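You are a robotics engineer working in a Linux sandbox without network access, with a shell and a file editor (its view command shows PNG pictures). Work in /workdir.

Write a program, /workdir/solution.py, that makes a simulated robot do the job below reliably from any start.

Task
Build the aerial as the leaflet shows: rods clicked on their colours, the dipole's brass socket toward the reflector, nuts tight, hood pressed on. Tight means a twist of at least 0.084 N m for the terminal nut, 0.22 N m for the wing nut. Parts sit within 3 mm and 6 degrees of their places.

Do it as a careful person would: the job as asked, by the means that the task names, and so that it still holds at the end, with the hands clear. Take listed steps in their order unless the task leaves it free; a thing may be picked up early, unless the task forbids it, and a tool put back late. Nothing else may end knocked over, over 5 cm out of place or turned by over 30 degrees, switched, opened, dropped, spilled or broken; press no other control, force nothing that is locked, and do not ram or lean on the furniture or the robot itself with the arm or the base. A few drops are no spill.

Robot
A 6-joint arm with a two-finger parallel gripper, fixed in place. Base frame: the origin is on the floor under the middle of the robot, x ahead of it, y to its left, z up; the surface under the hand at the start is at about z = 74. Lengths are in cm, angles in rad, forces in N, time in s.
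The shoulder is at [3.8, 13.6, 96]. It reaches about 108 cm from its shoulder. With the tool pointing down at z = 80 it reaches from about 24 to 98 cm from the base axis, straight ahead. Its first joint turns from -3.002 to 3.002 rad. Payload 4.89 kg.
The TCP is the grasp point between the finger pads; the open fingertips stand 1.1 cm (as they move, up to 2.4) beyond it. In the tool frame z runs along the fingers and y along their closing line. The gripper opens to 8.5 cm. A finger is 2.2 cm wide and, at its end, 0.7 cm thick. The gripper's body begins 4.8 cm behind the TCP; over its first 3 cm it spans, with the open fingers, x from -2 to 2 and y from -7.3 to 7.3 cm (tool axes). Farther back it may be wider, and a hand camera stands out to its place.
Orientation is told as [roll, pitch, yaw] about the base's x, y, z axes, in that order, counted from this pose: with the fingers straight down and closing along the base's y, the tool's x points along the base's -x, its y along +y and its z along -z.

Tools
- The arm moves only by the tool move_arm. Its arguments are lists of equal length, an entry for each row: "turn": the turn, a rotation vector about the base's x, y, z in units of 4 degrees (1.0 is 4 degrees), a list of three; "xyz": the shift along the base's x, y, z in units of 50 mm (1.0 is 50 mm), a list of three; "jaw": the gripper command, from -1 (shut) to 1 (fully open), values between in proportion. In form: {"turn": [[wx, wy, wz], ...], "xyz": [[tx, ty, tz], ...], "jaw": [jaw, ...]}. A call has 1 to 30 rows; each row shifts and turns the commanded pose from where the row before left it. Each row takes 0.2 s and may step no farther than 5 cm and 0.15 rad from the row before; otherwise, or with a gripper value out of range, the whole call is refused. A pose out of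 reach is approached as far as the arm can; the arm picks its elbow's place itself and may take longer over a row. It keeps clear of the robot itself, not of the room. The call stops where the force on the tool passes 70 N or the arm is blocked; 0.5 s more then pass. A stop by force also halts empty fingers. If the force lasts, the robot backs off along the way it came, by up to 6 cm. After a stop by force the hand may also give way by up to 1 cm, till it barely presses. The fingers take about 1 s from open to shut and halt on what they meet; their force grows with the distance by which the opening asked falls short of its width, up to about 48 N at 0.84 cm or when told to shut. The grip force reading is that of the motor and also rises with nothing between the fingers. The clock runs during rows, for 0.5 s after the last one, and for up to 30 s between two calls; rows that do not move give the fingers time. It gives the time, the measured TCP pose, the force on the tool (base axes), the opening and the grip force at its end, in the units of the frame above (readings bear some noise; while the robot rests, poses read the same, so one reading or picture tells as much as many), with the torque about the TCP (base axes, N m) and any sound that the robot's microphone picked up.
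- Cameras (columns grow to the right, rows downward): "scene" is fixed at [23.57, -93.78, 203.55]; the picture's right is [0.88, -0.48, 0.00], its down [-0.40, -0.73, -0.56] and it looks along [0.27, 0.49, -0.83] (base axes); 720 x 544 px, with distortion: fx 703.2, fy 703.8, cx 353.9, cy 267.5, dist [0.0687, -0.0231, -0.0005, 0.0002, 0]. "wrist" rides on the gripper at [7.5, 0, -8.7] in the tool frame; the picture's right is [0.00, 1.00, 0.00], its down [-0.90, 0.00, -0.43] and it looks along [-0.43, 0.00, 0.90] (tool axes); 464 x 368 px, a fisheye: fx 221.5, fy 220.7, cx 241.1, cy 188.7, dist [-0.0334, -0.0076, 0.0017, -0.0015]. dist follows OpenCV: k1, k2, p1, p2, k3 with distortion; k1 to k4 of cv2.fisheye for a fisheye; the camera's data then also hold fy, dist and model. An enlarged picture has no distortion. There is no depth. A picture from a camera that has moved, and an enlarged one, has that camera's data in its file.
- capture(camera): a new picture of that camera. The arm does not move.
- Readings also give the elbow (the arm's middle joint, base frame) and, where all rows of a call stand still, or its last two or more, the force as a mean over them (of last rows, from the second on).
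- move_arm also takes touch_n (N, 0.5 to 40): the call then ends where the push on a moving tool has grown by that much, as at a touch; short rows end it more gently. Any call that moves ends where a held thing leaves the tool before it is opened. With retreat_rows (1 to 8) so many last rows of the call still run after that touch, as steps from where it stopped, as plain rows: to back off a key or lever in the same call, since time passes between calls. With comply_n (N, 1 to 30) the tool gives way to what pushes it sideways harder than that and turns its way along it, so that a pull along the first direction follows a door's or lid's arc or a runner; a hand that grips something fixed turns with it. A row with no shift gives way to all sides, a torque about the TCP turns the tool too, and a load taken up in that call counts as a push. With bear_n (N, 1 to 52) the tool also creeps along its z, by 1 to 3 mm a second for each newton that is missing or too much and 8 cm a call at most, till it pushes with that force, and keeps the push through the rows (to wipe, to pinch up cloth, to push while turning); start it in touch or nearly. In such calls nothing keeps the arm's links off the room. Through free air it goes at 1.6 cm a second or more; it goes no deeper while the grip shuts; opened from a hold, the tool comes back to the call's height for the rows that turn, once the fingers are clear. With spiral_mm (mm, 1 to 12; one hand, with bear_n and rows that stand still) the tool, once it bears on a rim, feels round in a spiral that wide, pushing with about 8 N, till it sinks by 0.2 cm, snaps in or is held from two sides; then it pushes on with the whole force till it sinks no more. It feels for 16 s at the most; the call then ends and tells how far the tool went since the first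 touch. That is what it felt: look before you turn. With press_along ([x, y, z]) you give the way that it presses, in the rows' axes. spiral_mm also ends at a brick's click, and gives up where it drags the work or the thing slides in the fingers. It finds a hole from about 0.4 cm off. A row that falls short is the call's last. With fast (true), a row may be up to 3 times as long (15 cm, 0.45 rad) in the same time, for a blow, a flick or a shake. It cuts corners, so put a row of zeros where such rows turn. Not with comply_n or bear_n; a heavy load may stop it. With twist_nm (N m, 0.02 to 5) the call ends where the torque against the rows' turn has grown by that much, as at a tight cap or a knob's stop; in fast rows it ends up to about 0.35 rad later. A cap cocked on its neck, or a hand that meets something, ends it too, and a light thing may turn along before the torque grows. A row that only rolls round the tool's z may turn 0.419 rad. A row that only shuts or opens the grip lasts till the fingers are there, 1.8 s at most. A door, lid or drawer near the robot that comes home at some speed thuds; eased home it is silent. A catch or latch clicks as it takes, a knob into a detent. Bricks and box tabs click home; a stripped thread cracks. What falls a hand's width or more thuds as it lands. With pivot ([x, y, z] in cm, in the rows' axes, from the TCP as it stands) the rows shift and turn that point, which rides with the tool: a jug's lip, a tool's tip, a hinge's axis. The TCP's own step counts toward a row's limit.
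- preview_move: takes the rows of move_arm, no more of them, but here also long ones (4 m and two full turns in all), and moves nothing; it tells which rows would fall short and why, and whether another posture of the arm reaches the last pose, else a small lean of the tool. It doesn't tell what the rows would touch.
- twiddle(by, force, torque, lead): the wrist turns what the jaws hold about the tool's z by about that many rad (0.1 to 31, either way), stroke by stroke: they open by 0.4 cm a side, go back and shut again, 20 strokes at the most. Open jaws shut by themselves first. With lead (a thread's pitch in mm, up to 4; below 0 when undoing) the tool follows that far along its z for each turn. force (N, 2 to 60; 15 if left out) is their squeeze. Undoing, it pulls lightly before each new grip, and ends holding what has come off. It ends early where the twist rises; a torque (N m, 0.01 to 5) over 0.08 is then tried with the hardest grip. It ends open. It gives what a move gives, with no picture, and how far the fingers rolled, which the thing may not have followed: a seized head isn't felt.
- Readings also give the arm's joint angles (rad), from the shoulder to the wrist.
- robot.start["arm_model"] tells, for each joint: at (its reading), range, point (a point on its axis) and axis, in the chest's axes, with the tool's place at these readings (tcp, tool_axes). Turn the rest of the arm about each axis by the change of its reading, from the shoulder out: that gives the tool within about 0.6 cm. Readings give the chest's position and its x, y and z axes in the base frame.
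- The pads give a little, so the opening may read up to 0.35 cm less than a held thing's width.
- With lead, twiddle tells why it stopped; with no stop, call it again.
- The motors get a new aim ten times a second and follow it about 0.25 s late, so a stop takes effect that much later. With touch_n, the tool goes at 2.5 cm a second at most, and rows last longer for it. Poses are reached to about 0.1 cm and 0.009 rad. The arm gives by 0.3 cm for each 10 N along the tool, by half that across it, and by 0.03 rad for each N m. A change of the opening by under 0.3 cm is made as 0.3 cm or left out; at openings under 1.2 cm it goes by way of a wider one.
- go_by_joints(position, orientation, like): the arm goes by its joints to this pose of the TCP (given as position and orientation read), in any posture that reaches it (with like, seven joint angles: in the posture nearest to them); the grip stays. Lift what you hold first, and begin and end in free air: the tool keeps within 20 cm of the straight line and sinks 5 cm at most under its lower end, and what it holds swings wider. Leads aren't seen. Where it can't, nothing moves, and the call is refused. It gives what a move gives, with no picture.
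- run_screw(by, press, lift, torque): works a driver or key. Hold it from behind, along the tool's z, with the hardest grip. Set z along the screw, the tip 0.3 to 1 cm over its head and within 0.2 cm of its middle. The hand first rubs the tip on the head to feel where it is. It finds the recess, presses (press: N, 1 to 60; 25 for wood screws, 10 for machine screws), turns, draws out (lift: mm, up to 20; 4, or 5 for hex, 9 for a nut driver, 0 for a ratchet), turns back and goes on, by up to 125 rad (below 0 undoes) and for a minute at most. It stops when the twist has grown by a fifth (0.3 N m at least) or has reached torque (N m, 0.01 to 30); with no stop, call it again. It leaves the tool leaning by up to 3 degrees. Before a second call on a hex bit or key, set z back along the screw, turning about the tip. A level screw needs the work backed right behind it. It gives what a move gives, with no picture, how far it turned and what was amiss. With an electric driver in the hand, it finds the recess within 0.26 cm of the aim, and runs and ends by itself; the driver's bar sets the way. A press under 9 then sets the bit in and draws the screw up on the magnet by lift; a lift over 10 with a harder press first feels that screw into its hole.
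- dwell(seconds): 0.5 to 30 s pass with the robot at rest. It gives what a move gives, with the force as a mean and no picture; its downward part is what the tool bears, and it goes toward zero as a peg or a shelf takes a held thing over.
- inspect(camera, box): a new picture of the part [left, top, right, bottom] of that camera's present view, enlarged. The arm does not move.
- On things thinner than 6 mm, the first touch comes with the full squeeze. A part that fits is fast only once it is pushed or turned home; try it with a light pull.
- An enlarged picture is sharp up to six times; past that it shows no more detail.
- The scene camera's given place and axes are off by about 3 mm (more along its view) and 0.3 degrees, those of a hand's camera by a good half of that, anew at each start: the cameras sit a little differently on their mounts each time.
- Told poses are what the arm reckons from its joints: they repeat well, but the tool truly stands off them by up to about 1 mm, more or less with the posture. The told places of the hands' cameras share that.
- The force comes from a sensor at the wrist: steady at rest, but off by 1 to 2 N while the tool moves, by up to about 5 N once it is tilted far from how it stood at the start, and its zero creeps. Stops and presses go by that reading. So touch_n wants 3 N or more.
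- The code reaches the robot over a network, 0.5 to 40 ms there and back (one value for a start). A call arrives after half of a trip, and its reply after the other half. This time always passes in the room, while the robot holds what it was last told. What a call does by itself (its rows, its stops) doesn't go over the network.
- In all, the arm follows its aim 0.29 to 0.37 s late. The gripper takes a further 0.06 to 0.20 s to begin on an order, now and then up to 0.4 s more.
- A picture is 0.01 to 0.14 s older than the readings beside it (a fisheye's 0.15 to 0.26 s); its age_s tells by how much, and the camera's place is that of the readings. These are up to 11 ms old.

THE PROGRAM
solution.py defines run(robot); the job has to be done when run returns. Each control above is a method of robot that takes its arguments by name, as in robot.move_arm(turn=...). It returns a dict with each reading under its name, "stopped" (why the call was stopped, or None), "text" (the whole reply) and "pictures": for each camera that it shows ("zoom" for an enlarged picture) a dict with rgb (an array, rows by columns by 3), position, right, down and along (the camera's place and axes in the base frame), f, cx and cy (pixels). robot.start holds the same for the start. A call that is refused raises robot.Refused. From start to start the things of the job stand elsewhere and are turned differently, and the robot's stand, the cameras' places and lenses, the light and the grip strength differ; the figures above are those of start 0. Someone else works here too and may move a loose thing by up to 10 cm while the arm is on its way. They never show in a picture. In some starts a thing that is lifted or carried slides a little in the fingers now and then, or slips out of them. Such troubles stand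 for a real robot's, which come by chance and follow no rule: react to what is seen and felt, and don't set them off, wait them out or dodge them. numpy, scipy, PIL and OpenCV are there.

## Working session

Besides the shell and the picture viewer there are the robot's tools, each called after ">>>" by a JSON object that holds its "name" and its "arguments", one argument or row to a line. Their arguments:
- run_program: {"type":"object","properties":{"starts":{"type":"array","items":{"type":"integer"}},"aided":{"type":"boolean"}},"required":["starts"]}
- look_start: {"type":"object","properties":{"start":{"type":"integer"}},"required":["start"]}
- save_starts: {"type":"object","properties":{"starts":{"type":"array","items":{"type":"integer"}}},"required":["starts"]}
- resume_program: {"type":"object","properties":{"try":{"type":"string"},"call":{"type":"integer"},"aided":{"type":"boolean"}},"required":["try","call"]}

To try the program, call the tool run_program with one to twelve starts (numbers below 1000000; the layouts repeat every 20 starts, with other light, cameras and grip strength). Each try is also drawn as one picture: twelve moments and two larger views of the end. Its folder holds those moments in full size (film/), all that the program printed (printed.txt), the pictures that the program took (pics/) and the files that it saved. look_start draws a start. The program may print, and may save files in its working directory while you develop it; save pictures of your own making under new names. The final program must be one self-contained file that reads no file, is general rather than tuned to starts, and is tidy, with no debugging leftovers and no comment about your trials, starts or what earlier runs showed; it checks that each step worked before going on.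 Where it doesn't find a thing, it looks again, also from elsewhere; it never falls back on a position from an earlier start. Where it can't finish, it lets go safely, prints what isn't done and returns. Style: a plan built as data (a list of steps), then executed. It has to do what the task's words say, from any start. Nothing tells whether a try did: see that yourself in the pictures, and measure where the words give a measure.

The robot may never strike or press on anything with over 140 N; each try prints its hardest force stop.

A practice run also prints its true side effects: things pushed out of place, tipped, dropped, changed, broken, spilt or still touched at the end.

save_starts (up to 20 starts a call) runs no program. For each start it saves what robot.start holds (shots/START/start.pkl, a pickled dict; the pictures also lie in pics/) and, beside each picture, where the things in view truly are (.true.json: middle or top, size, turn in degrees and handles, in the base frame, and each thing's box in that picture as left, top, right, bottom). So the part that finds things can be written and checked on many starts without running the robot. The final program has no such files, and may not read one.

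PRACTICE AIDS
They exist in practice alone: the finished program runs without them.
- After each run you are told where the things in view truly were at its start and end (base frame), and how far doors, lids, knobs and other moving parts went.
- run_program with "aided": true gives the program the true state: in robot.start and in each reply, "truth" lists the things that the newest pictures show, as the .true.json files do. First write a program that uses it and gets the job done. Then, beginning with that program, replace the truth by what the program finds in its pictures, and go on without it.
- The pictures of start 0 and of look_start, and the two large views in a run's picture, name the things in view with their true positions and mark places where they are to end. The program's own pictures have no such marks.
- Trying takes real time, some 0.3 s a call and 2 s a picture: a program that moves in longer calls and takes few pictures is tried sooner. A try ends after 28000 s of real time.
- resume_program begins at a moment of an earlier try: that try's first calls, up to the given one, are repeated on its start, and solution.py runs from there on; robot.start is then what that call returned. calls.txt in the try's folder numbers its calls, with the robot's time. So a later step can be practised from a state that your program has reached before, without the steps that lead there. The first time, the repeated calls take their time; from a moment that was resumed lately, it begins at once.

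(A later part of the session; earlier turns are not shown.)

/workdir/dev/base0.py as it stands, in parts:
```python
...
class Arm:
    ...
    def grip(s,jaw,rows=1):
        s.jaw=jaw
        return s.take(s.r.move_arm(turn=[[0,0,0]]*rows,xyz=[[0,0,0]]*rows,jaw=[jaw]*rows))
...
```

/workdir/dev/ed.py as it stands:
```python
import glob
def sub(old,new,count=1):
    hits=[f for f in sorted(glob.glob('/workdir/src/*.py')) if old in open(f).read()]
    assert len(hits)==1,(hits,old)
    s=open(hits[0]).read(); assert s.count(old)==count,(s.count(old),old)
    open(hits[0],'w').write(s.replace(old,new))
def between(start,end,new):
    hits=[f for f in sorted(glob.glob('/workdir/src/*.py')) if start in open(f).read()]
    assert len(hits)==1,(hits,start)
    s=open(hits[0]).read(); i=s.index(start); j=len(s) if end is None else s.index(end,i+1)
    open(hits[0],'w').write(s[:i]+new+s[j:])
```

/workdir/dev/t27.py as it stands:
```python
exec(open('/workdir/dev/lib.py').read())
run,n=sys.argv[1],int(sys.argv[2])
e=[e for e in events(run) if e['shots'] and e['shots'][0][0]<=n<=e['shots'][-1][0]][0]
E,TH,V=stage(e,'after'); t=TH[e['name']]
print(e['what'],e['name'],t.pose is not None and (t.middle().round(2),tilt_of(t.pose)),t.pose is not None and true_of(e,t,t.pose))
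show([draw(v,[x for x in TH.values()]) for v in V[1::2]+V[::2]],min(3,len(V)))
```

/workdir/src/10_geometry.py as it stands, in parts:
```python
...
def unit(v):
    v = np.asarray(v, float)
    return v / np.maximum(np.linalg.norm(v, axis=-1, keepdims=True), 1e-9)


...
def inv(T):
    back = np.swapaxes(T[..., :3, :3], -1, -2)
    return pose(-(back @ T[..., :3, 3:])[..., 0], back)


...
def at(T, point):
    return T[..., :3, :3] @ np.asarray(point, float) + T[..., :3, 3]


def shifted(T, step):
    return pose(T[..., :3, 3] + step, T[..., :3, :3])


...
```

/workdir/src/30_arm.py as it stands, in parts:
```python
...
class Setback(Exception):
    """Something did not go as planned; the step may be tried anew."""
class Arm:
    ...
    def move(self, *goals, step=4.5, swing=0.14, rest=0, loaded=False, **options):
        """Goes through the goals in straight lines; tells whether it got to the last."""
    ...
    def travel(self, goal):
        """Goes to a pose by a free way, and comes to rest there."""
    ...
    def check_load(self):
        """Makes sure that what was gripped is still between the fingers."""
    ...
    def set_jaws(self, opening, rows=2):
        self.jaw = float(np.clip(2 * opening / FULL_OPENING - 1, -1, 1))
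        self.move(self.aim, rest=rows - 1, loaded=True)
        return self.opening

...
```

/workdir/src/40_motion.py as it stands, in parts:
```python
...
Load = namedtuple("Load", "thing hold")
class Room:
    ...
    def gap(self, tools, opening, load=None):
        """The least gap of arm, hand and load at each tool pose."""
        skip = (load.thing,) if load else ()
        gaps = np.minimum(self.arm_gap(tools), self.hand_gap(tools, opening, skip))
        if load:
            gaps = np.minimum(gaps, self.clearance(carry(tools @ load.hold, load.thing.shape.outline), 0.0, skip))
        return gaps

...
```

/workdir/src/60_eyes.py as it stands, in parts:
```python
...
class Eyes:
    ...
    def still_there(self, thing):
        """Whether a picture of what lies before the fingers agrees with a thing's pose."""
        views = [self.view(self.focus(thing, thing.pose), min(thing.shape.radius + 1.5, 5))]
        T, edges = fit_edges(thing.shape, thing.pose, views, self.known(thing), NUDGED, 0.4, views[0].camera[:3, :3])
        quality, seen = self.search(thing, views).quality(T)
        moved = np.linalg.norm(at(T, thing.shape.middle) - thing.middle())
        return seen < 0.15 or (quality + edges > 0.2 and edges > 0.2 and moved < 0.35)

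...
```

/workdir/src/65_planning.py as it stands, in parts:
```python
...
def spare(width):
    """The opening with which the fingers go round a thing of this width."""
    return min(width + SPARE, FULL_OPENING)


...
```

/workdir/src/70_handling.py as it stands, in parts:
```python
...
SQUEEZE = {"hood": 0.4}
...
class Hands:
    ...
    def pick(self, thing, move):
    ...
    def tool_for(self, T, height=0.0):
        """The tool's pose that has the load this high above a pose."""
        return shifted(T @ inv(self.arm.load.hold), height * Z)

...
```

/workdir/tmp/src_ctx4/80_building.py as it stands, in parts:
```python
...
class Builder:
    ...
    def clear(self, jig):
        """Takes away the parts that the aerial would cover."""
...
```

```bash
cd /workdir; cat > tmp/e.py <<'E'
import sys; sys.path.insert(0,'/workdir/dev')
from ed import *
between('    def pick(self, thing, move):','    def tool_for(','''    def pick(self, thing, move):
        """Grips a thing and gets it clear. Unless that works, the planner will prefer other grips from then on."""
        arm, (start, grip) = self.arm, move.way_in
        self.planner.misses.append(grip)
        arm.set_jaws(spare(move.width), 1)
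        arm.travel(start)
        if not self.eyes.still_there(thing):
            raise Setback("the %s has moved" % thing.name)
        arm.move(shifted(grip, unit((start - grip)[:3, 3])), grip, step=0.5, touch_n=5, rest=1)
        if gap(arm.tool, grip)[0] > 0.3:
            arm.move(start)
            raise Setback("the fingers met something on their way to the %s" % thing.name)
        arm.gripped = arm.set_jaws(move.width - SQUEEZE.get(thing.kind, 0.9), 3)
        if not -0.38 < arm.gripped - move.width < 0.25:
            arm.set_jaws(spare(move.width))
            arm.move(start)
            raise Setback("the fingers did not close on the %s as they should" % thing.name)
        arm.load = Load(thing, shifted(move.hold, at(inv(arm.tool), grip[:3, 3]) * [1, 0, 1]))
        arm.move(*move.way_out, step=1.5)
        arm.check_load()
        self.planner.misses.pop()

''')
E
python3 tmp/e.py; grep -n "" runs/045_start81/log.txt | awk -F: '$1>0' | sed -n '/done True screw_on second/,$p' | cut -c1-230 | head -50
```

```text
127: 628 === done True screw_on second nut t 1108.6 cpu 250
128: 637 study hood True [66.2 -17.2 75.9] tilt 11 lift 0.00 ERR [-0.05 0.04 -0.04] tilt 12/12
129: 637 pick hood w4.20 lean 11/0 hold [0.00 0.00 2.12] out [-0.0 -0.0 3.0] to [36.2 36.4 81.6] tilt 0
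130: 643   gripped 4.2
131: 644     move_arm {} 22 p [39.43 34.75 88.96] F [1.6 0.3 -1.4] M [-0.04 0.21 0.00] op 3.64 stopped in row 19: the held thing left the tool heard: thud
132: 645 SETBACK the hood slipped out of the fingers op [4.2, 4.2, 3.64, 3.64]
133: 666 identify missing []
134: 675 study hood True [46.8 36.5 75.5] tilt 0 lift 0.00 ERR [-0.16 0.13 -0.14] tilt 0/177
135: 675 pick hood w4.20 lean 0/0 hold [-0.00 -0.00 2.12] out [0.0 0.0 3.0] to [36.2 36.4 81.6] tilt 0
136: 681   gripped 4.2
137: 683   in_hand hood near [-0.19 0.06 -0.00][-0.0 0.0 0.0] 0.57 far [-0.19 0.06 -0.08][-0.0 -0.3 0.0] 0.75 ERR [-0.00 0.04 0.02] tilt 0/180
138: 685     move_arm {'touch_n': 5} 14 p [36.16 36.30 87.60] F [1.5 0.5 -0.6] M [-0.06 0.19 0.02] op 4.2 stopped in row 4: touch 
139: 687     move_arm {'bear_n': 8, 'spiral_mm': 4, 'press_along': [0, 0, -1]} 10 p [36.05 36.36 87.41] F [1.1 -2.6 6.5] M [-0.05 0.27 -0.02] op 4.2  the tool went since the first touch: [-0.12, 0.04, -0.14]
140: 689     move_arm {'touch_n': 5} 13 p [36.06 36.38 87.41] F [1.1 0.1 -0.1] M [0.00 0.18 0.00] op 4.2 stopped in row 3: touch 
141: 691     move_arm {'bear_n': 8, 'spiral_mm': 4, 'press_along': [0, 0, -1]} 10 p [36.07 36.36 87.30] F [2.9 1.2 5.8] M [-0.14 0.24 0.01] op 4.2  the tool went since the first touch: [0.0, -0.01, -0.13]
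142: 693     move_arm {'touch_n': 5} 13 p [35.98 36.36 87.29] F [1.3 -0.3 -0.6] M [0.03 0.21 -0.01] op 4.2 stopped in row 3: touch 
143: 695     move_arm {'bear_n': 8, 'spiral_mm': 4, 'press_along': [0, 0, -1]} 10 p [35.93 36.31 87.13] F [4.3 -0.5 5.7] M [0.00 0.22 0.02] op 4.2  the tool went since the first touch: [-0.06, -0.06, -0.16]
144: 697     move_arm {'touch_n': 5} 12 p [35.83 36.28 87.14] F [2.0 -0.5 -1.8] M [0.04 0.28 -0.01] op 4.2 stopped in row 3: touch 
145: 699     move_arm {'bear_n': 8, 'spiral_mm': 4, 'press_along': [0, 0, -1]} 10 p [35.72 36.34 86.98] F [0.9 -3.0 6.5] M [-0.11 0.17 -0.01] op 4.2  the tool went since the first touch: [-0.12, 0.08, -0.14]
146: 700 SETBACK the hood does not go onto its seat op [4.2, 4.2, 4.2, 4.2]
147: 703     move_arm {'touch_n': 3} 20 p [64.48 29.36 77.04] F [0.9 -0.2 -0.9] M [0.02 0.12 0.00] op 4.2 stopped in row 19: touch 
148: 714 study hood True [64.5 29.4 75.5] tilt 0 lift 0.00 ERR [-0.02 0.14 -0.05] tilt 0/179
149: 714 pick hood w4.20 lean 0/0 hold [-0.00 -0.00 2.12] out [0.0 -0.0 3.0] to [36.2 36.4 81.6] tilt 0
150: 720   gripped 4.2
151: 722   in_hand hood near [-0.10 0.06 -0.00][0.0 0.0 -0.0] 0.57 far [-0.13 0.06 0.01][0.0 2.8 0.0] 0.54 ERR [0.02 0.06 0.04] tilt 0/180
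152: 724     move_arm {'touch_n': 5} 14 p [36.16 36.19 87.59] F [1.4 0.4 -0.7] M [-0.06 0.17 -0.01] op 4.2 stopped in row 4: touch 
153: 726     move_arm {'bear_n': 8, 'spiral_mm': 4, 'press_along': [0, 0, -1]} 10 p [36.11 36.08 87.46] F [1.8 1.4 6.2] M [-0.11 0.23 -0.04] op 4.2  the tool went since the first touch: [-0.05, -0.09, -0.13]
154: 728     move_arm {'touch_n': 5} 13 p [36.03 36.09 87.47] F [0.7 -0.4 -0.6] M [0.02 0.06 -0.02] op 4.2 stopped in row 3: touch 
155: 730     move_arm {'bear_n': 8, 'spiral_mm': 4, 'press_along': [0, 0, -1]} 10 p [35.94 36.14 87.34] F [2.5 -2.8 5.7] M [0.06 0.01 -0.06] op 4.2  the tool went since the first touch: [-0.07, 0.05, -0.14]
156: 732     move_arm {'touch_n': 5} 13 p [35.91 36.15 87.34] F [1.4 0.0 -1.1] M [0.02 0.20 -0.02] op 4.2 stopped in row 3: touch 
157: 734     move_arm {'bear_n': 8, 'spiral_mm': 4, 'press_along': [0, 0, -1]} 10 p [35.92 36.11 87.15] F [3.6 2.5 6.0] M [-0.11 0.35 -0.02] op 4.2  the tool went since the first touch: [-0.01, -0.04, -0.17]
158: 736     move_arm {'touch_n': 5} 12 p [35.80 36.00 87.14] F [1.7 0.5 -0.2] M [-0.09 0.25 -0.01] op 4.2 stopped in row 3: touch 
159: 738     move_arm {'bear_n': 8, 'spiral_mm': 4, 'press_along': [0, 0, -1]} 10 p [35.74 35.93 86.99] F [3.6 1.3 5.8] M [-0.12 0.33 0.01] op 4.2  the tool went since the first touch: [-0.07, -0.08, -0.15]
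160: 739 SETBACK the hood does not go onto its seat op [4.2, 4.2, 4.2, 4.2]
161: 742     move_arm {'touch_n': 3} 20 p [64.56 29.38 77.04] F [1.3 -0.1 -0.8] M [0.01 0.18 0.00] op 4.2 stopped in row 20: touch 
162: 753 study hood True [64.5 29.5 75.5] tilt 0 lift 0.00 ERR [-0.06 0.07 -0.04] tilt 0/180
163: 753 pick hood w4.20 lean 0/0 hold [-0.00 -0.00 2.12] out [0.0 -0.0 3.0] to [36.2 36.4 81.6] tilt 0
164: 759   gripped 4.2
165: 761   in_hand hood near [-0.11 0.07 -0.00][0.0 0.0 -0.0] 0.46 far [-0.15 0.07 0.04][0.0 3.7 0.0] 0.52 ERR [-0.05 0.07 -0.00] tilt 0/180
166: 763     move_arm {'touch_n': 5} 14 p [36.17 36.24 87.54] F [1.7 0.2 -0.2] M [-0.01 0.19 0.00] op 4.2 stopped in row 4: touch 
167: 765     move_arm {'bear_n': 8, 'spiral_mm': 4, 'press_along': [0, 0, -1]} 10 p [36.05 36.26 87.43] F [2.6 -1.2 6.7] M [-0.09 0.20 -0.02] op 4.2  the tool went since the first touch: [-0.12, 0.04, -0.11]
168: 767     move_arm {'touch_n': 5} 13 p [36.05 36.27 87.44] F [1.3 -0.2 0.3] M [0.07 0.15 -0.01] op 4.2 stopped in row 3: touch 
169: 769     move_arm {'bear_n': 8, 'spiral_mm': 4, 'press_along': [0, 0, -1]} 10 p [35.95 36.33 87.24] F [-0.1 -2.0 5.8] M [-0.10 0.16 -0.04] op 4.2  the tool went since the first touch: [-0.11, 0.04, -0.14]
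170: 771     move_arm {'touch_n': 5} 12 p [35.95 36.34 87.24] F [1.0 0.2 -1.2] M [-0.05 0.17 -0.01] op 4.2 stopped in row 3: touch 
171: 773     move_arm {'bear_n': 8, 'spiral_mm': 4, 'press_along': [0, 0, -1]} 10 p [35.91 36.41 87.13] F [1.3 -3.7 9.3] M [-0.03 0.05 -0.07] op 4.2  the tool went since the first touch: [-0.07, 0.07, -0.13]
172: 775     move_arm {'touch_n': 5} 12 p [35.81 36.45 87.13] F [1.3 0.5 -0.9] M [-0.05 0.19 -0.02] op 4.2 stopped in row 3: touch 
173: 777     move_arm {'bear_n': 8, 'spiral_mm': 4, 'press_along': [0, 0, -1]} 10 p [35.72 36.48 87.00] F [2.5 -1.7 8.5] M [-0.09 0.02 -0.09] op 4.2  the tool went since the first touch: [-0.08, 0.03, -0.14]
174: 778 SETBACK the hood does not go onto its seat op [4.2, 4.2, 4.2, 4.2]
175: 781     move_arm {'touch_n': 3} 20 p [64.60 29.26 77.14] F [1.3 0.2 -1.2] M [-0.05 0.16 0.00] op 4.2 stopped in row 18: touch 
176: 792 study hood True [64.6 29.4 75.5] tilt 0 lift 0.00 ERR [-0.04 0.07 -0.04] tilt 0/180
```

```bash
cd /workdir; sed -n '/^def dipole_shape/,$p' src/20_shapes.py | cut -c1-200; sed -n '/^class Search/,$p' src/55_fitting.py; timeout 100 python3 dev/t27.py runs/045_start81 670
```

```text
def dipole_shape():
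    bend = [(1.5 * np.cos(a), 9.05 + 1.5 * np.sin(a)) for a in np.linspace(0, np.pi, 7)]
    path = [(1.5, 3.7)] + bend + [(-1.5, 3.7)]
    loops = [tube("metal", (a[0], s * a[1], 0.9), (b[0], s * b[1], 0.9), 0.3) for s in both(1) for a, b in zip(path, path[1:])]
    return Shape([box("black", both(2.1), both(3.7), (0, 1.6), 0.15), box("black", both(1.87), both(3.47), (1.4, 2.0), 0.08),
                  tube("brass", (-2.1, 0, 1.0), (-3.1, 0, 1.0), 0.45)] + saddle("black", 3.0) + loops
                 + [tube("metal", (0, y, 2.0), (0, y, 3.05), 0.2) for y in both(2.1)], spacing=0.7)


def jig_shape():
    bands = [box(colour, (x - 1.5, x + 1.5), both(0.76), (4.49, 6.01), 0.1) for colour, x in STATIONS.items()]
    borders = [stripe((x + end, 0.76 * n[1], 5.25 + 0.76 * n[2]), np.cross(X, n), 0.62, n)
               for x in STATIONS.values() for end in both(1.5) for n in (Y, Z, -Y)]
    pips = [tube("metal", (x, 0, 6), (x, 0, 6.38), 0.3) for x in STATIONS.values()]
    posts = [box("navy", (x - 0.75, x + 0.75), both(1.72), (0.6, 5.45), 0.12) for x in (-4.4, 20.25)]
    caps = [box("black", xs, both(0.77), (4.48, 6.02), 0.08) for xs in ((-11.05, -10.7), (30.4, 30.75))]
    screws = [tube("metal", (x, y, 0.6), (x, y, 0.75), 0.3) for x in (-4.4, 20.25) for y in both(2.7)]
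    return Shape([box("navy", (-7.45, 23.95), both(3.5), (0, 0.6), 0.1), box("metal", (-10.7, 30.4), both(0.75), (4.5, 6), 0.1),
                  box("metal", (3.5, 12.5), (-2.85, -1.45), (0.6, 0.61)), tube("metal", (STUD_X, 0, 6), (STUD_X, 0, 7.8), 0.3)]
                 + bands + pips + posts + caps + screws, borders, spacing=0.8)


def batten_shape(length):
    return Shape([box("wood", both(length / 2), both(3.0), (0, 0.8), 0.05),
                  box("wood", both(length / 2), both(0.72), (0.8, 2.4), 0.08)], spacing=1.0)


STUD_X, BOOM_TOP = -7.8, 6.0
STATIONS = {"black": 0.0, "red": 6.5, "orange": 12.0, "yellow": 17.5, "green": 23.0, "blue": 28.5}
ROD_LENGTHS = {"red": 17.6, "orange": 16.6, "yellow": 15.6, "green": 14.6, "blue": 13.6}
BENCH_HALF = np.array([67.5, 35.5])
SHAPES = {
    "bench": Shape([box("bench", *map(both, BENCH_HALF - 1.2), (-0.02, 0))], spacing=3.0),
    "jig": jig_shape(),
    "long batten": batten_shape(20.5),
    "short batten": batten_shape(11.0),
    "board": Shape([box("wood", both(13.5), both(2.8), (0, 0.8), 0.05)], spacing=1.0),
    "leaflet": Shape([box("paper", both(21.0), both(0.15), (0, 29.7), frame=pose((0, -9.6, 0), rot(-0.47 * X))),
                      box("paper", both(21.0), (-9.6, 9.6), (0, 0.2))], spacing=3.0),
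    "reflector": Shape([box("metal", both(0.9), both(12.0), (0, 0.8), 0.06)] + saddle("metal", 1.8),
                       [rim((0, 0, 0.8), 0.38)], spacing=0.7),
    "wing nut": Shape([tube("metal", (0, 0, 0), (0, 0, 0.8), 0.69)]
                      + [box("metal", both(0.57), both(0.18), both(0.6), 0.06, pose((s * 1.13, 0, 0.96), rot(s * 0.22 * Y)))
                         for s in both(1)], [rim((0, 0, 0.8), 0.31)], spacing=0.25),
    "dipole": dipole_shape(),
    "balun": Shape([box("circuit", both(1.2), both(2.9), (0, 0.16)), box("core", both(0.9), both(0.65), (0.16, 1.3), 0.25)],
                   [rim((0, y, 0.16), 0.28) for y in both(2.1)], spacing=0.4),
    "nut": Shape([tube("brass", (0, 0, 0), (0, 0, 1.7), 0.645)], [rim((0, 0, 1.7), 0.21)], spacing=0.25),
    "hood": Shape([box("grey", both(2.1), both(3.7), (0, 2.9), 0.03)], spacing=0.7),
    **{colour + " rod": rod_shape(colour, length) for colour, length in ROD_LENGTHS.items()},
}


SEATS = {"reflector": (STUD_X, 0, BOOM_TOP), "wing nut": (STUD_X, 0, 6.8), "dipole": (0, 0, BOOM_TOP), "balun": (0, 0, 8.0),
         "first nut": (0, -2.1, 8.16), "second nut": (0, 2.1, 8.16), "hood": (0, 0, 7.6),
         **{colour + " rod": (STATIONS[colour], 0, BOOM_TOP) for colour in ROD_LENGTHS}}
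class Search:
    """Breeds poses of a thing till they explain the colours in some views."""

    def __init__(self, thing, views, known, dice):
        self.kind, self.shape, self.dice = thing.kind, thing.shape, dice
        self.evidence = [Evidence(view, self.shape, known) for view in views]
        self.area = self.shape.shown.sum(1).max()

    def weigh(self, poses, samples=None):
        count = len(self.shape.skin)
        some = slice(None) if samples is None or samples >= count else self.dice.permutation(count)[:samples]
        scale = count / min(samples or count, count)
        return sum(e.weigh(poses, some) for e in self.evidence) * scale / self.area

    def score(self, poses, samples=None):
        """The evidence for each pose, less what is unlikely in it: lying high or askew, or turned as this thing seldom is."""
        support, seen = self.weigh(poses, samples)
        askew = np.sqrt(np.maximum(1 - np.abs(poses[:, 2, :3]).max(-1) ** 2, 0))
        overturned = (self.kind in STEADY) * (poses[:, 2, 2] < 0.5)
        averted = (self.kind == "leaflet") * (np.sum(poses[:, :2, 1] * poses[:, :2, 3], -1) < 0)
        rolled = (self.kind == "reflector") * np.abs(poses[:, 2, 0] * poses[:, 2, 2])
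        doubt = 0.03 * lowest(self.shape, poses) + 0.12 * (np.minimum(askew, 0.3) + overturned) + 0.3 * rolled + averted
        surplus = support - seen * doubt - 0.2
        return np.where(surplus > 0, surplus, surplus / (seen + 0.2))

    def quality(self, T):
        """The share of what is seen of the thing that speaks for this pose, and how much is seen."""
        support, seen = self.weigh(T[None])[:, 0]
        return support / max(seen, 0.25), seen

    def seeds(self, allowed, count):
        """Poses that put some point of the thing where its colour shows; most lie flat on the bench."""
        shape, dice, loose = self.shape, self.dice, self.kind not in FLAT
        eyes, places, areas = np.split(np.concatenate([e.spots() for e in self.evidence]), [3, 6], axis=1)
        areas = areas[:, 0] * allowed(places)
        if not areas.any():
            return np.zeros((0, 4, 4))
        crowd = np.unique(np.round(places[:, :2] / 3), axis=0, return_inverse=True)[1].ravel()
        odds = areas / np.sqrt(np.bincount(crowd, areas)[crowd] + 1e-9)
        chosen = dice.choice(len(places), count, p=odds / odds.sum())
        pitches = loose * dice.normal(0, 0.4, (count, 1)) * (dice.random((count, 1)) < 0.25)
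        axes = rot(dice.uniform(-np.pi, np.pi, (count, 1)) * Z) @ rot(pitches * X) @ dice.choice(rests_of(self.kind), count)
        poses = laid(shape, np.zeros((count, 3)), axes, loose * dice.choice([0, 0, 0, 0, 3, 6], count))
        main = shape.skin[self.evidence[0].colour_of == 0, :3]
        anchors = at(poses, shape.middle) + 0.7 * (axes @ (dice.choice(main, count) - shape.middle)[..., None])[..., 0] + 0.3 * Z
        eyes, rays = eyes[chosen], (places - eyes)[chosen]
        return shifted(poses, eyes + rays * (anchors - eyes)[:, 2:] / rays[:, 2:] - anchors)

    def offspring(self, poses, stride):
        n, shape, dice = len(poses), self.shape, self.dice
        sizes = stride * np.exp(dice.uniform(-2.2, 0, (n, 1)))
        halves = (shape.high - shape.low) / 2
        axes, lifts = poses[:, :3, :3], lowest(shape, poses)
        steps = axes @ (sizes * dice.normal(size=(n, 3)) * np.sqrt(halves / halves.mean()))[..., None]
        middles = at(poses, shape.middle) + steps[..., 0]
        axes = rot(sizes * dice.normal(size=(n, 1)) / shape.radius * Z) @ axes
        leap = dice.random(n)
        if self.kind in FLAT:
            return laid(shape, middles, rot(np.pi * (leap < 0.1)[:, None] * Z) @ axes)
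        levers = np.sqrt(np.square(halves).sum() - np.square(halves))
        axes = axes @ rot(1.5 * sizes * dice.normal(size=(n, 3)) / levers * (dice.random((n, 3)) < 0.3))
        flips = np.eye(3)[dice.choice(3, n, p=halves / halves.sum())] * dice.integers(1, 4, (n, 1)) * np.pi / 2
        axes = axes @ rot(flips * (leap < 0.12)[:, None])
        nearest = np.eye(3)[np.abs(axes[:, 2]).argmax(-1)] * np.sign(axes[:, 2])
        axes = rot(swing_onto((axes @ nearest[..., None])[..., 0], Z) * (leap > 0.85)[:, None]) @ axes
        tops = np.where(lifts > 2.5, 11, 3)
        lifts = lifts + 1.5 * sizes[:, 0] * dice.normal(size=n) * (dice.random(n) < 0.35)
        return laid(shape, middles, axes, np.clip(lifts, 0, tops) * (dice.random(n) > 0.1))

    def distinct(self, poses, scores, count, apart):
        """The best poses that differ from each other."""
        order = np.argsort(-scores)[:400]
        marks = carry(poses[order], self.shape.middle + np.diag(np.maximum(self.shape.high - self.shape.low, 3) / 2))
        keep, free = [], np.ones(len(order), bool)
        while free.any() and len(keep) < count:
            keep.append(free.argmax())
            free &= np.linalg.norm(marks - marks[keep[-1]], axis=-1).max(-1) > apart
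        return poses[order[keep]]

    def run(self, allowed, guesses=(), count=8000):
        """The best pose, or None where nothing of the thing's colour shows."""
        poses = np.concatenate([self.seeds(allowed, count), np.reshape(guesses, (-1, 4, 4))])
        if not len(poses):
            return None
        poses = np.concatenate([self.distinct(poses, self.score(poses, 120), 40, 1.2), np.reshape(guesses, (-1, 4, 4))])
        size = 0.5 + 0.1 * self.shape.radius
        for keep, stride, samples in [(20, 1.5, 150)] * 3 + [(10, 1.0, 250)] * 4 + [(4, 0.6, 500)] * 4 + [(1, 0.3, 900)] * 3:
            brood = np.repeat(poses, 120000 // samples // len(poses), 0)
            poses = np.concatenate([poses, self.offspring(brood, stride * size)])
            poses = self.distinct(poses, self.score(poses, samples) - 9 * ~allowed(at(poses, self.shape.middle)), keep, 1.2)
        return poses[0]


def contour(shape, T, view, depth):
    """The edges of a shape that a view shows: places, unit normals in the picture, and weights."""
    eye = at(inv(T), view.eye)
    core, tangent, first, second, rounding = np.split(shape.edges, [3, 6, 9, 12], axis=1)
    sight = unit(eye - core)
    facing = np.c_[np.sum(first * sight, -1), np.sum(second * sight, -1)]
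    bulge, across = unit(first + second), unit(np.cross(tangent, sight))
    across *= np.where(np.sum(across * bulge, -1) < 0, -1, 1)[:, None]
    crease = (facing > 0.08).all(-1)
    places = core + rounding * np.where(crease[:, None], bulge, across)
    lit = (np.c_[first @ T[2, :3], second @ T[2, :3]] > 0.4) & (facing > 0)
    mirror = np.array([s.colour == "metal" and not s.round for s in shape.solids])[shape.edge_solid]
    weights = np.where(mirror, np.where(lit.any(-1), 1.0, 0.15), np.where(crease, 0.25, 1.0))
    weights = np.where(shape.edge_solid < 0, 1.0, weights) * (facing.max(-1) >= 0)
    weights *= np.linalg.norm(np.cross(tangent, sight), axis=-1) * ~shape.hides(places, eye, shape.edge_solid)
    places = carry(T, places)
    pixels, distance = view.project(places)
    cells, inside = view.cells(pixels)
    weights *= inside & (distance < depth[cells] + 0.4)
    along = unit(view.project(places + 0.01 * tangent @ T[:3, :3].T)[0] - pixels)
    keep = weights > 0.05
    return places[keep], (along[:, ::-1] * [1, -1])[keep], weights[keep]


def common_shift(strength, normals, weights, reach):
    """The shift of all edge samples together that puts most of them on edges, as an offset along each normal."""
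    shifts = np.array(list(itertools.product(np.linspace(-reach, reach, 21), repeat=2)))
    shifts = shifts[np.linalg.norm(shifts, axis=1) <= reach]
    widened = maximum_filter1d(strength, 2 * int(reach / 16) + 1, axis=1)
    cells = np.round(normals @ shifts.T).astype(int) + strength.shape[1] // 2
    votes = weights @ np.take_along_axis(widened, cells, 1) * (1 - 0.3 * np.square(shifts / reach).sum(-1))
    return normals @ shifts[votes.argmax()]


def edge_offsets(view, pixels, normals, weights, reach):
    """How far along each normal the matching edge lies, in pixels, and how far that may be trusted (0 to 1)."""
    steps = np.arange(-np.ceil(reach) - 4, np.ceil(reach) + 5)
    lines = pixels[:, None] + steps[:, None] * normals[:, None]
    profile = sum(cv2.remap(view.smooth, (lines + side * (normals[:, ::-1] * [1, -1])[:, None]).astype(np.float32), None,
                            cv2.INTER_LINEAR, borderMode=cv2.BORDER_REPLICATE) for side in (-2, 0, 2)) / 3
    slope = np.linalg.norm(profile[:, 2:] - profile[:, :-2], axis=-1)
    left, middle, right = slope[:, :-2], slope[:, 1:-1], slope[:, 2:]
    clarity = middle ** 2 / (middle ** 2 + 0.04 ** 2)
    strength = clarity * middle ** 0.3
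    apart = (steps[2:-2] - common_shift(strength, normals, weights, reach)[:, None]) / max(0.6 * reach, 2.0)
    peaks = (middle >= left) & (middle >= right)
    best = (np.arange(len(pixels)), np.argmax(strength * peaks * np.exp(-np.square(apart)), -1))
    between = (right - left)[best] / np.maximum(2 * (2 * middle - left - right)[best], 1e-6)
    return steps[2:-2][best[1]] + np.clip(between, -0.5, 0.5), (clarity * peaks / (1 + np.square(2 * apart)))[best]


def nudged(T, step, centre):
    return shifted(turned(T, step[3:], centre), step[:3])


def edge_equations(shape, T, view, depth, reach):
    """Weighted rows that tie a small shift and turn of the pose, about its middle, to the edges seen (in cm)."""
    places, normals, weights = contour(shape, T, view, depth)
    if len(places) < 4:
        return np.zeros((0, 3)), np.zeros((0, 3)), np.zeros(0), np.zeros(0), np.zeros(2)
    pixels, distance = view.project(places)
    scale = view.f / np.median(distance)
    offsets, clarity = edge_offsets(view, pixels, normals, weights, max(reach * scale, 1.0))
    planes = np.c_[normals, -np.sum(normals * (pixels - view.centre), -1) / view.f] @ view.camera[:3, :3].T
    planes *= (view.f / distance / scale)[:, None]
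    trust = weights * clarity
    return places, planes, offsets / scale, trust * min(scale / 30, 1.5) ** 2, np.array([trust.sum(), weights.sum()])


def fit_edges(shape, T, views, known, freedom, reach=0.35, axes=np.eye(3)):
    """Refines a pose by the edges in some views; freedom gives how far it may shift (cm) and turn (rad) on each of the axes.

    Returns the pose and the share of its edges that were found.
    """
    depths = [cv2.erode(view.expect(known)[0], np.ones((3, 3))).ravel() for view in views]
    springs = np.kron(np.eye(2), axes) * 0.03 / freedom
    stiffness, moved = springs @ springs.T, np.zeros(6)
    for span in np.geomspace(reach, 0.05, 8):
        centre = at(T, shape.middle)
        *columns, tallies = zip(*(edge_equations(shape, T, view, depth, span) for view, depth in zip(views, depths)))
        places, planes, offsets, trust = map(np.concatenate, columns)
        rows = np.c_[planes, np.cross(places - centre, planes)]
        step = np.linalg.solve(rows.T * trust @ rows + stiffness, rows.T * trust @ offsets - stiffness @ moved)
        T, moved = nudged(T, step, centre), moved + step
    found, shown = sum(tallies) + np.array([0, 1e-6])
    return T, found / shown


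def fit_mount(jig, views, known, gains):
    """The correction of the camera's mount with which views of the jig from several sides agree; refines the jig's pose."""
    stiffness = np.diag((0.25 / np.array([2, 2, 0.015, 0.0005, 0.0005, 0.1, 0.2, 0.2, 0.2, 0.004, 0.004, 0.004])) ** 2)
    correction, moved = pose(), np.zeros(12)
    jig.pose = laid(jig.shape, jig.middle(), rot(swing_onto(jig.pose[:3, 2], Z)) @ jig.pose[:3, :3])
    depths = [cv2.erode(view.expect(known)[0], np.ones((3, 3))).ravel() for view in views]
    for span in np.geomspace(1.2, 0.05, 10):
        centre, normal, right = jig.middle(), stiffness.copy(), -stiffness @ moved
        for view, depth in zip(views, depths):
            places, planes, offsets, trust, _ = edge_equations(jig.shape, jig.pose, view, depth, span)
            axes = view.tool[:3, :3]
            rows = np.c_[planes, np.cross(places - centre, planes), -planes @ axes, -np.cross(places - view.eye, planes) @ axes]
            normal, right = normal + rows.T * trust @ rows, right + rows.T * trust @ offsets
        step = np.linalg.solve(normal, right)
        jig.pose, moved = nudged(jig.pose, step[:6], centre), moved + step
        correction = nudged(correction, step[6:], at(correction, views[0].told[:3, 3]))
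        for view in views:
            view.adjust(correction, gains)
    return correction


def knurl_lead(T, views):
    """How much rougher the side of a terminal nut looks on its upper half than on its lower."""
    roughness = np.full(2, 1e-3)
    for view in views:
        eye = at(inv(T), view.eye)
        angles = np.arctan2(eye[1], eye[0]) + np.linspace(-0.9, 0.9, 37)
        for half, heights in enumerate((np.linspace(0.15, 0.6, 6), np.linspace(1.0, 1.55, 6))):
            places = np.array([np.c_[0.64 * np.cos(angles), 0.64 * np.sin(angles), np.full(37, z)] for z in heights])
            pixels = view.project(carry(T, places))[0].astype(np.float32)
            shades = np.log(cv2.remap(view.rgb, pixels, None, cv2.INTER_LINEAR)[..., 0].mean(0) + 20)
            roughness[half] += np.sort(np.abs(np.diff(shades[::2], 2)))[:-3].mean()
    return np.log(roughness[1] / roughness[0])
study hood (array([46.84, 36.53, 75.46]), np.float64(0.024720223428052624)) {'name': 'weather hood', 'centre': [47.0, 36.4, 75.6], 'size': [4.2, 7.4, 2.9], 'yaw': 59.0, 'tilt': 177, 'foot_top_z': [74.0, 77.2]}
```

View /workdir/tmp/m1.png

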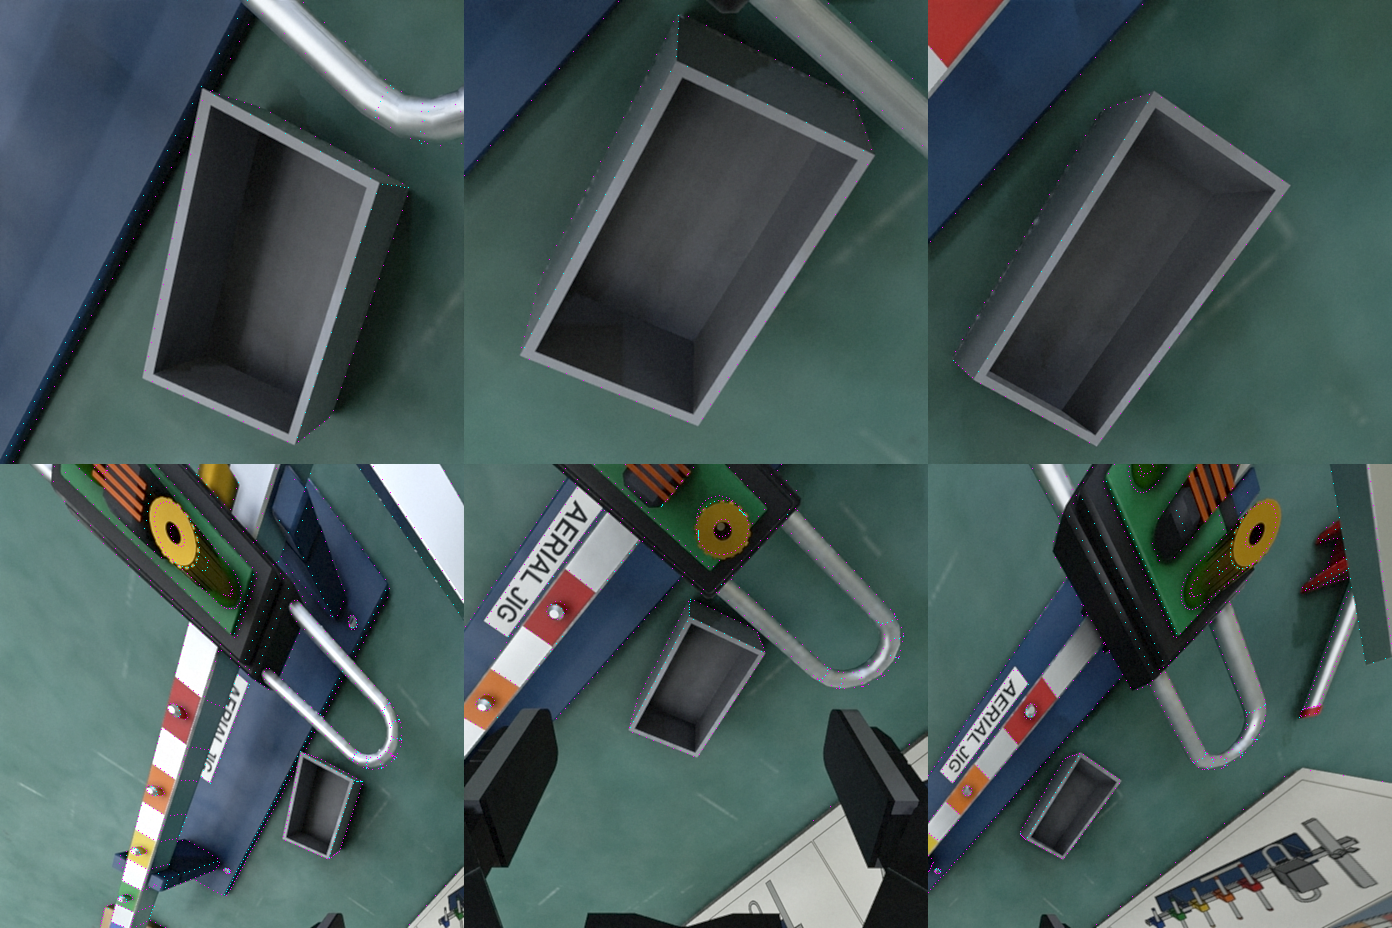

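```bash
cd /workdir; grep -v "move_arm {'touch_n': 3}\|gripped" runs/045_start96/log.txt | sed -n '6,75p' | cut -c1-200
```

```text
  84 study yellow rod True [65.4 -42.2 75.4] tilt 73 lift 0.05 
  84 pick yellow rod w2.52 lean 23/49 hold [0.95 0.00 2.31] out [0.0 -0.0 3.0] to [66.4 -11.2 75.2] tilt 0
  93   in_hand yellow rod near [0.04 0.10 0.00][0.0 -0.0 -0.0] 0.37 far [0.09 0.10 -0.05][0.0 0.5 -0.0] 0.42 
 107 study blue rod True [52.2 -32.0 75.0] tilt 89 lift 0.00 
 107 pick blue rod w2.52 lean 44/45 hold [1.10 0.00 2.35] out [0.0 -0.0 3.0] to [34.6 -43.1 75.2] tilt 0
 115   in_hand blue rod near [-0.20 -0.04 -0.00][0.0 0.1 -0.0] 0.49 far [0.01 -0.08 -0.40][-0.0 2.4 0.0] 0.46 
 120 === done True make_room reflector t 173.5 cpu 41
 129 study reflector True [46.0 -66.4 75.0] tilt 179 lift -0.01 
 129 pick reflector w2.52 lean 0/0 hold [0.00 0.00 2.64] out [0.0 0.0 3.0] to [44.9 -74.6 74.8] tilt 180
 137   in_hand reflector near [-0.05 -0.02 -0.00][-0.0 -0.1 -0.0] 0.61 far [-0.03 -0.15 -0.04][-0.0 -1.7 -0.0] 0.83 
 151 study reflector True [44.9 -74.6 75.0] tilt 179 lift 0.00 
 151 pick reflector w2.52 lean 40/50 hold [-0.60 -0.00 2.89] out [-0.0 0.0 3.0] to [40.5 -79.0 74.9] tilt 89
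 158     move_arm {} 28 p [43.86 -73.61 81.32] F [1.4 1.1 -1.2] M [-0.19 0.05 -0.16] op 1.55 stopped in row 1: the held thing left the tool 
 159 SETBACK the reflector slipped out of the fingers op [2.57, 2.51, 1.55, 1.55]
 180 identify missing []
 189 study reflector True [44.4 -74.3 75.0] tilt 179 lift -0.01 
 189 pick reflector w2.52 lean 0/0 hold [0.00 0.00 2.64] out [0.0 0.0 3.0] to [44.9 -74.6 74.8] tilt 180
 197   in_hand reflector near [-0.05 -0.03 -0.00][0.0 -0.1 -0.0] 0.63 far [-0.03 -0.19 -0.03][0.0 -1.3 -0.0] 0.80 
 211 study reflector True [44.9 -74.6 75.0] tilt 179 lift -0.01 
 211 pick reflector w2.52 lean 40/50 hold [-0.60 -0.00 2.89] out [0.0 0.0 3.0] to [40.5 -79.0 74.9] tilt 89
 219   in_hand reflector near [0.00 0.00 -0.00][0.0 0.0 -0.0] 0.71 far [0.04 0.05 -0.05][0.0 0.3 -0.0] 0.70 
 233 study reflector True [40.6 -78.8 74.9] tilt 89 lift -0.00 
 233 pick reflector w2.52 lean 29/59 hold [-1.66 -0.00 1.22] out [-0.0 0.0 3.0] to [62.9 -37.9 80.0] tilt 0
 240     move_arm {} 30 p [34.53 -63.53 92.83] F [0.3 0.6 -0.8] M [-0.04 0.00 0.00] op 1.61 stopped in row 8: the held thing left the tool heard: thud
 241 SETBACK the reflector slipped out of the fingers op [2.57, 2.57, 1.61, 1.61]
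 262 identify missing []
 271 study reflector True [37.7 -72.2 75.0] tilt 179 lift -0.00 
 271 pick reflector w2.52 lean 49/40 hold [-0.87 -0.00 2.77] out [0.0 0.0 3.0] to [40.8 -79.0 74.9] tilt 89
 279   in_hand reflector near [0.13 -0.09 0.00][0.0 0.0 -0.0] 0.54 far [0.11 -0.08 0.15][-0.0 4.3 0.0] 0.57 
 293 study reflector True [40.7 -78.9 74.9] tilt 89 lift -0.01 
 293 pick reflector w0.80 lean 0/0 hold [3.37 -0.60 1.99] out [0.0 0.0 3.0] to [40.8 -79.0 74.9] tilt 89
 301   in_hand reflector near [0.01 0.07 -0.00][0.0 -0.0 0.0] 0.80 far [0.01 0.07 -0.03][0.0 -1.4 0.0] 0.84 
 314 study reflector True [40.6 -78.8 74.9] tilt 89 lift 0.00 
 314 pick reflector w0.80 lean 0/0 hold [3.37 -0.60 1.99] out [-0.0 0.0 3.0] to [40.8 -79.0 74.9] tilt 89
 322   in_hand reflector near [-0.03 0.04 -0.00][0.0 0.0 -0.0] 0.75 far [-0.05 0.04 -0.04][0.0 -1.8 -0.0] 0.74 
 336 study reflector True [40.6 -78.8 74.9] tilt 89 lift -0.00 
 336 pick reflector w0.80 lean 0/0 hold [3.37 -0.60 1.99] out [-0.0 0.0 3.0] to [40.8 -79.0 74.9] tilt 89
 344   in_hand reflector near [-0.00 0.08 -0.00][0.0 -0.0 -0.0] 0.76 far [-0.04 0.08 0.02][-0.0 -1.6 -0.0] 0.79 
 358 study reflector True [40.6 -78.8 74.9] tilt 89 lift -0.00 
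 358 pick reflector w0.80 lean 0/0 hold [3.37 -0.60 1.99] out [0.0 0.0 3.0] to [40.8 -79.0 74.9] tilt 89
 366   in_hand reflector near [0.03 0.06 0.00][0.0 -0.0 -0.0] 0.79 far [0.04 0.06 -0.05][0.0 -0.9 -0.0] 0.80 
 380 study reflector True [40.6 -78.8 74.9] tilt 89 lift 0.00 
 380 pick reflector w0.80 lean 0/0 hold [3.37 -0.60 1.99] out [-0.0 0.0 3.0] to [40.8 -79.0 74.9] tilt 89
 388   in_hand reflector near [-0.00 0.05 -0.00][0.0 -0.0 -0.0] 0.79 far [-0.02 0.05 0.00][0.0 -1.0 -0.0] 0.79 
 393 SETBACK the reflector won't stand up op [0.81, 0.81, 1.89, 1.89]
 402 study reflector True [40.6 -78.8 74.9] tilt 89 lift -0.01 
 402 pick reflector w0.80 lean 0/0 hold [3.37 -0.60 1.99] out [0.0 -0.0 3.0] to [40.8 -79.0 74.9] tilt 89
 410   in_hand reflector near [0.03 0.04 0.00][0.0 -0.0 0.0] 0.77 far [0.01 0.04 -0.01][0.0 -1.5 0.0] 0.74 
 424 study reflector True [40.7 -78.8 74.9] tilt 89 lift -0.00 
 424 pick reflector w0.80 lean 0/0 hold [3.37 -0.60 1.99] out [-0.0 -0.0 3.0] to [40.8 -79.0 74.9] tilt 89
 432   in_hand reflector near [0.03 0.06 0.00][0.0 -0.0 -0.0] 0.77 far [0.01 0.06 -0.00][0.0 -1.4 -0.0] 0.81 
 446 study reflector True [40.6 -78.8 74.9] tilt 89 lift -0.01 
 446 pick reflector w0.80 lean 0/0 hold [3.37 -0.60 1.99] out [-0.0 0.0 3.0] to [40.8 -79.0 74.9] tilt 89
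 454   in_hand reflector near [-0.01 0.00 -0.00][-0.0 -0.0 -0.0] 0.78 far [-0.02 0.00 -0.02][0.0 -1.0 -0.0] 0.79 
 468 study reflector True [40.7 -78.8 74.9] tilt 89 lift -0.01 
 468 pick reflector w0.80 lean 0/0 hold [3.37 -0.60 1.99] out [-0.0 0.0 3.0] to [40.8 -79.0 74.9] tilt 89
 476   in_hand reflector near [0.01 0.06 -0.00][0.0 -0.0 -0.0] 0.76 far [0.00 0.06 -0.02][0.0 -1.4 -0.0] 0.81 
 490 study reflector True [40.6 -78.8 74.9] tilt 89 lift -0.00 
 490 pick reflector w0.80 lean 0/0 hold [3.37 -0.60 1.99] out [0.0 0.0 3.0] to [40.8 -79.0 74.9] tilt 89
 498   in_hand reflector near [-0.02 0.06 -0.00][0.0 -0.0 0.0] 0.77 far [-0.04 0.06 -0.02][0.0 -1.8 0.0] 0.76 
 511 study reflector True [40.6 -78.8 74.9] tilt 89 lift -0.00 
 511 pick reflector w0.80 lean 0/0 hold [3.37 -0.60 1.99] out [0.0 -0.0 3.0] to [40.8 -79.0 74.9] tilt 89
 519   in_hand reflector near [0.02 0.04 0.00][0.0 -0.0 -0.0] 0.75 far [0.01 0.04 -0.02][0.0 -1.6 -0.0] 0.83 
 523 SETBACK the reflector won't stand up op [0.81, 0.81, 1.89, 1.89]
 532 study reflector True [40.6 -78.9 74.9] tilt 89 lift -0.00 
 532 pick reflector w0.80 lean 0/0 hold [3.37 -0.60 1.99] out [-0.0 0.0 3.0] to [40.8 -79.0 74.9] tilt 89
 540   in_hand reflector near [0.01 0.07 -0.00][0.0 -0.0 -0.0] 0.81 far [-0.00 0.07 -0.02][0.0 -1.2 -0.0] 0.83 
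 554 study reflector True [40.6 -78.8 74.9] tilt 89 lift -0.01 
 554 pick reflector w0.80 lean 0/0 hold [3.37 -0.60 1.99] out [-0.0 0.0 3.0] to [40.8 -79.0 74.9] tilt 89
 562   in_hand reflector near [0.03 0.05 0.00][0.0 -0.0 0.0] 0.78 far [0.01 0.05 -0.00][0.0 -1.7 -0.0] 0.79 
```

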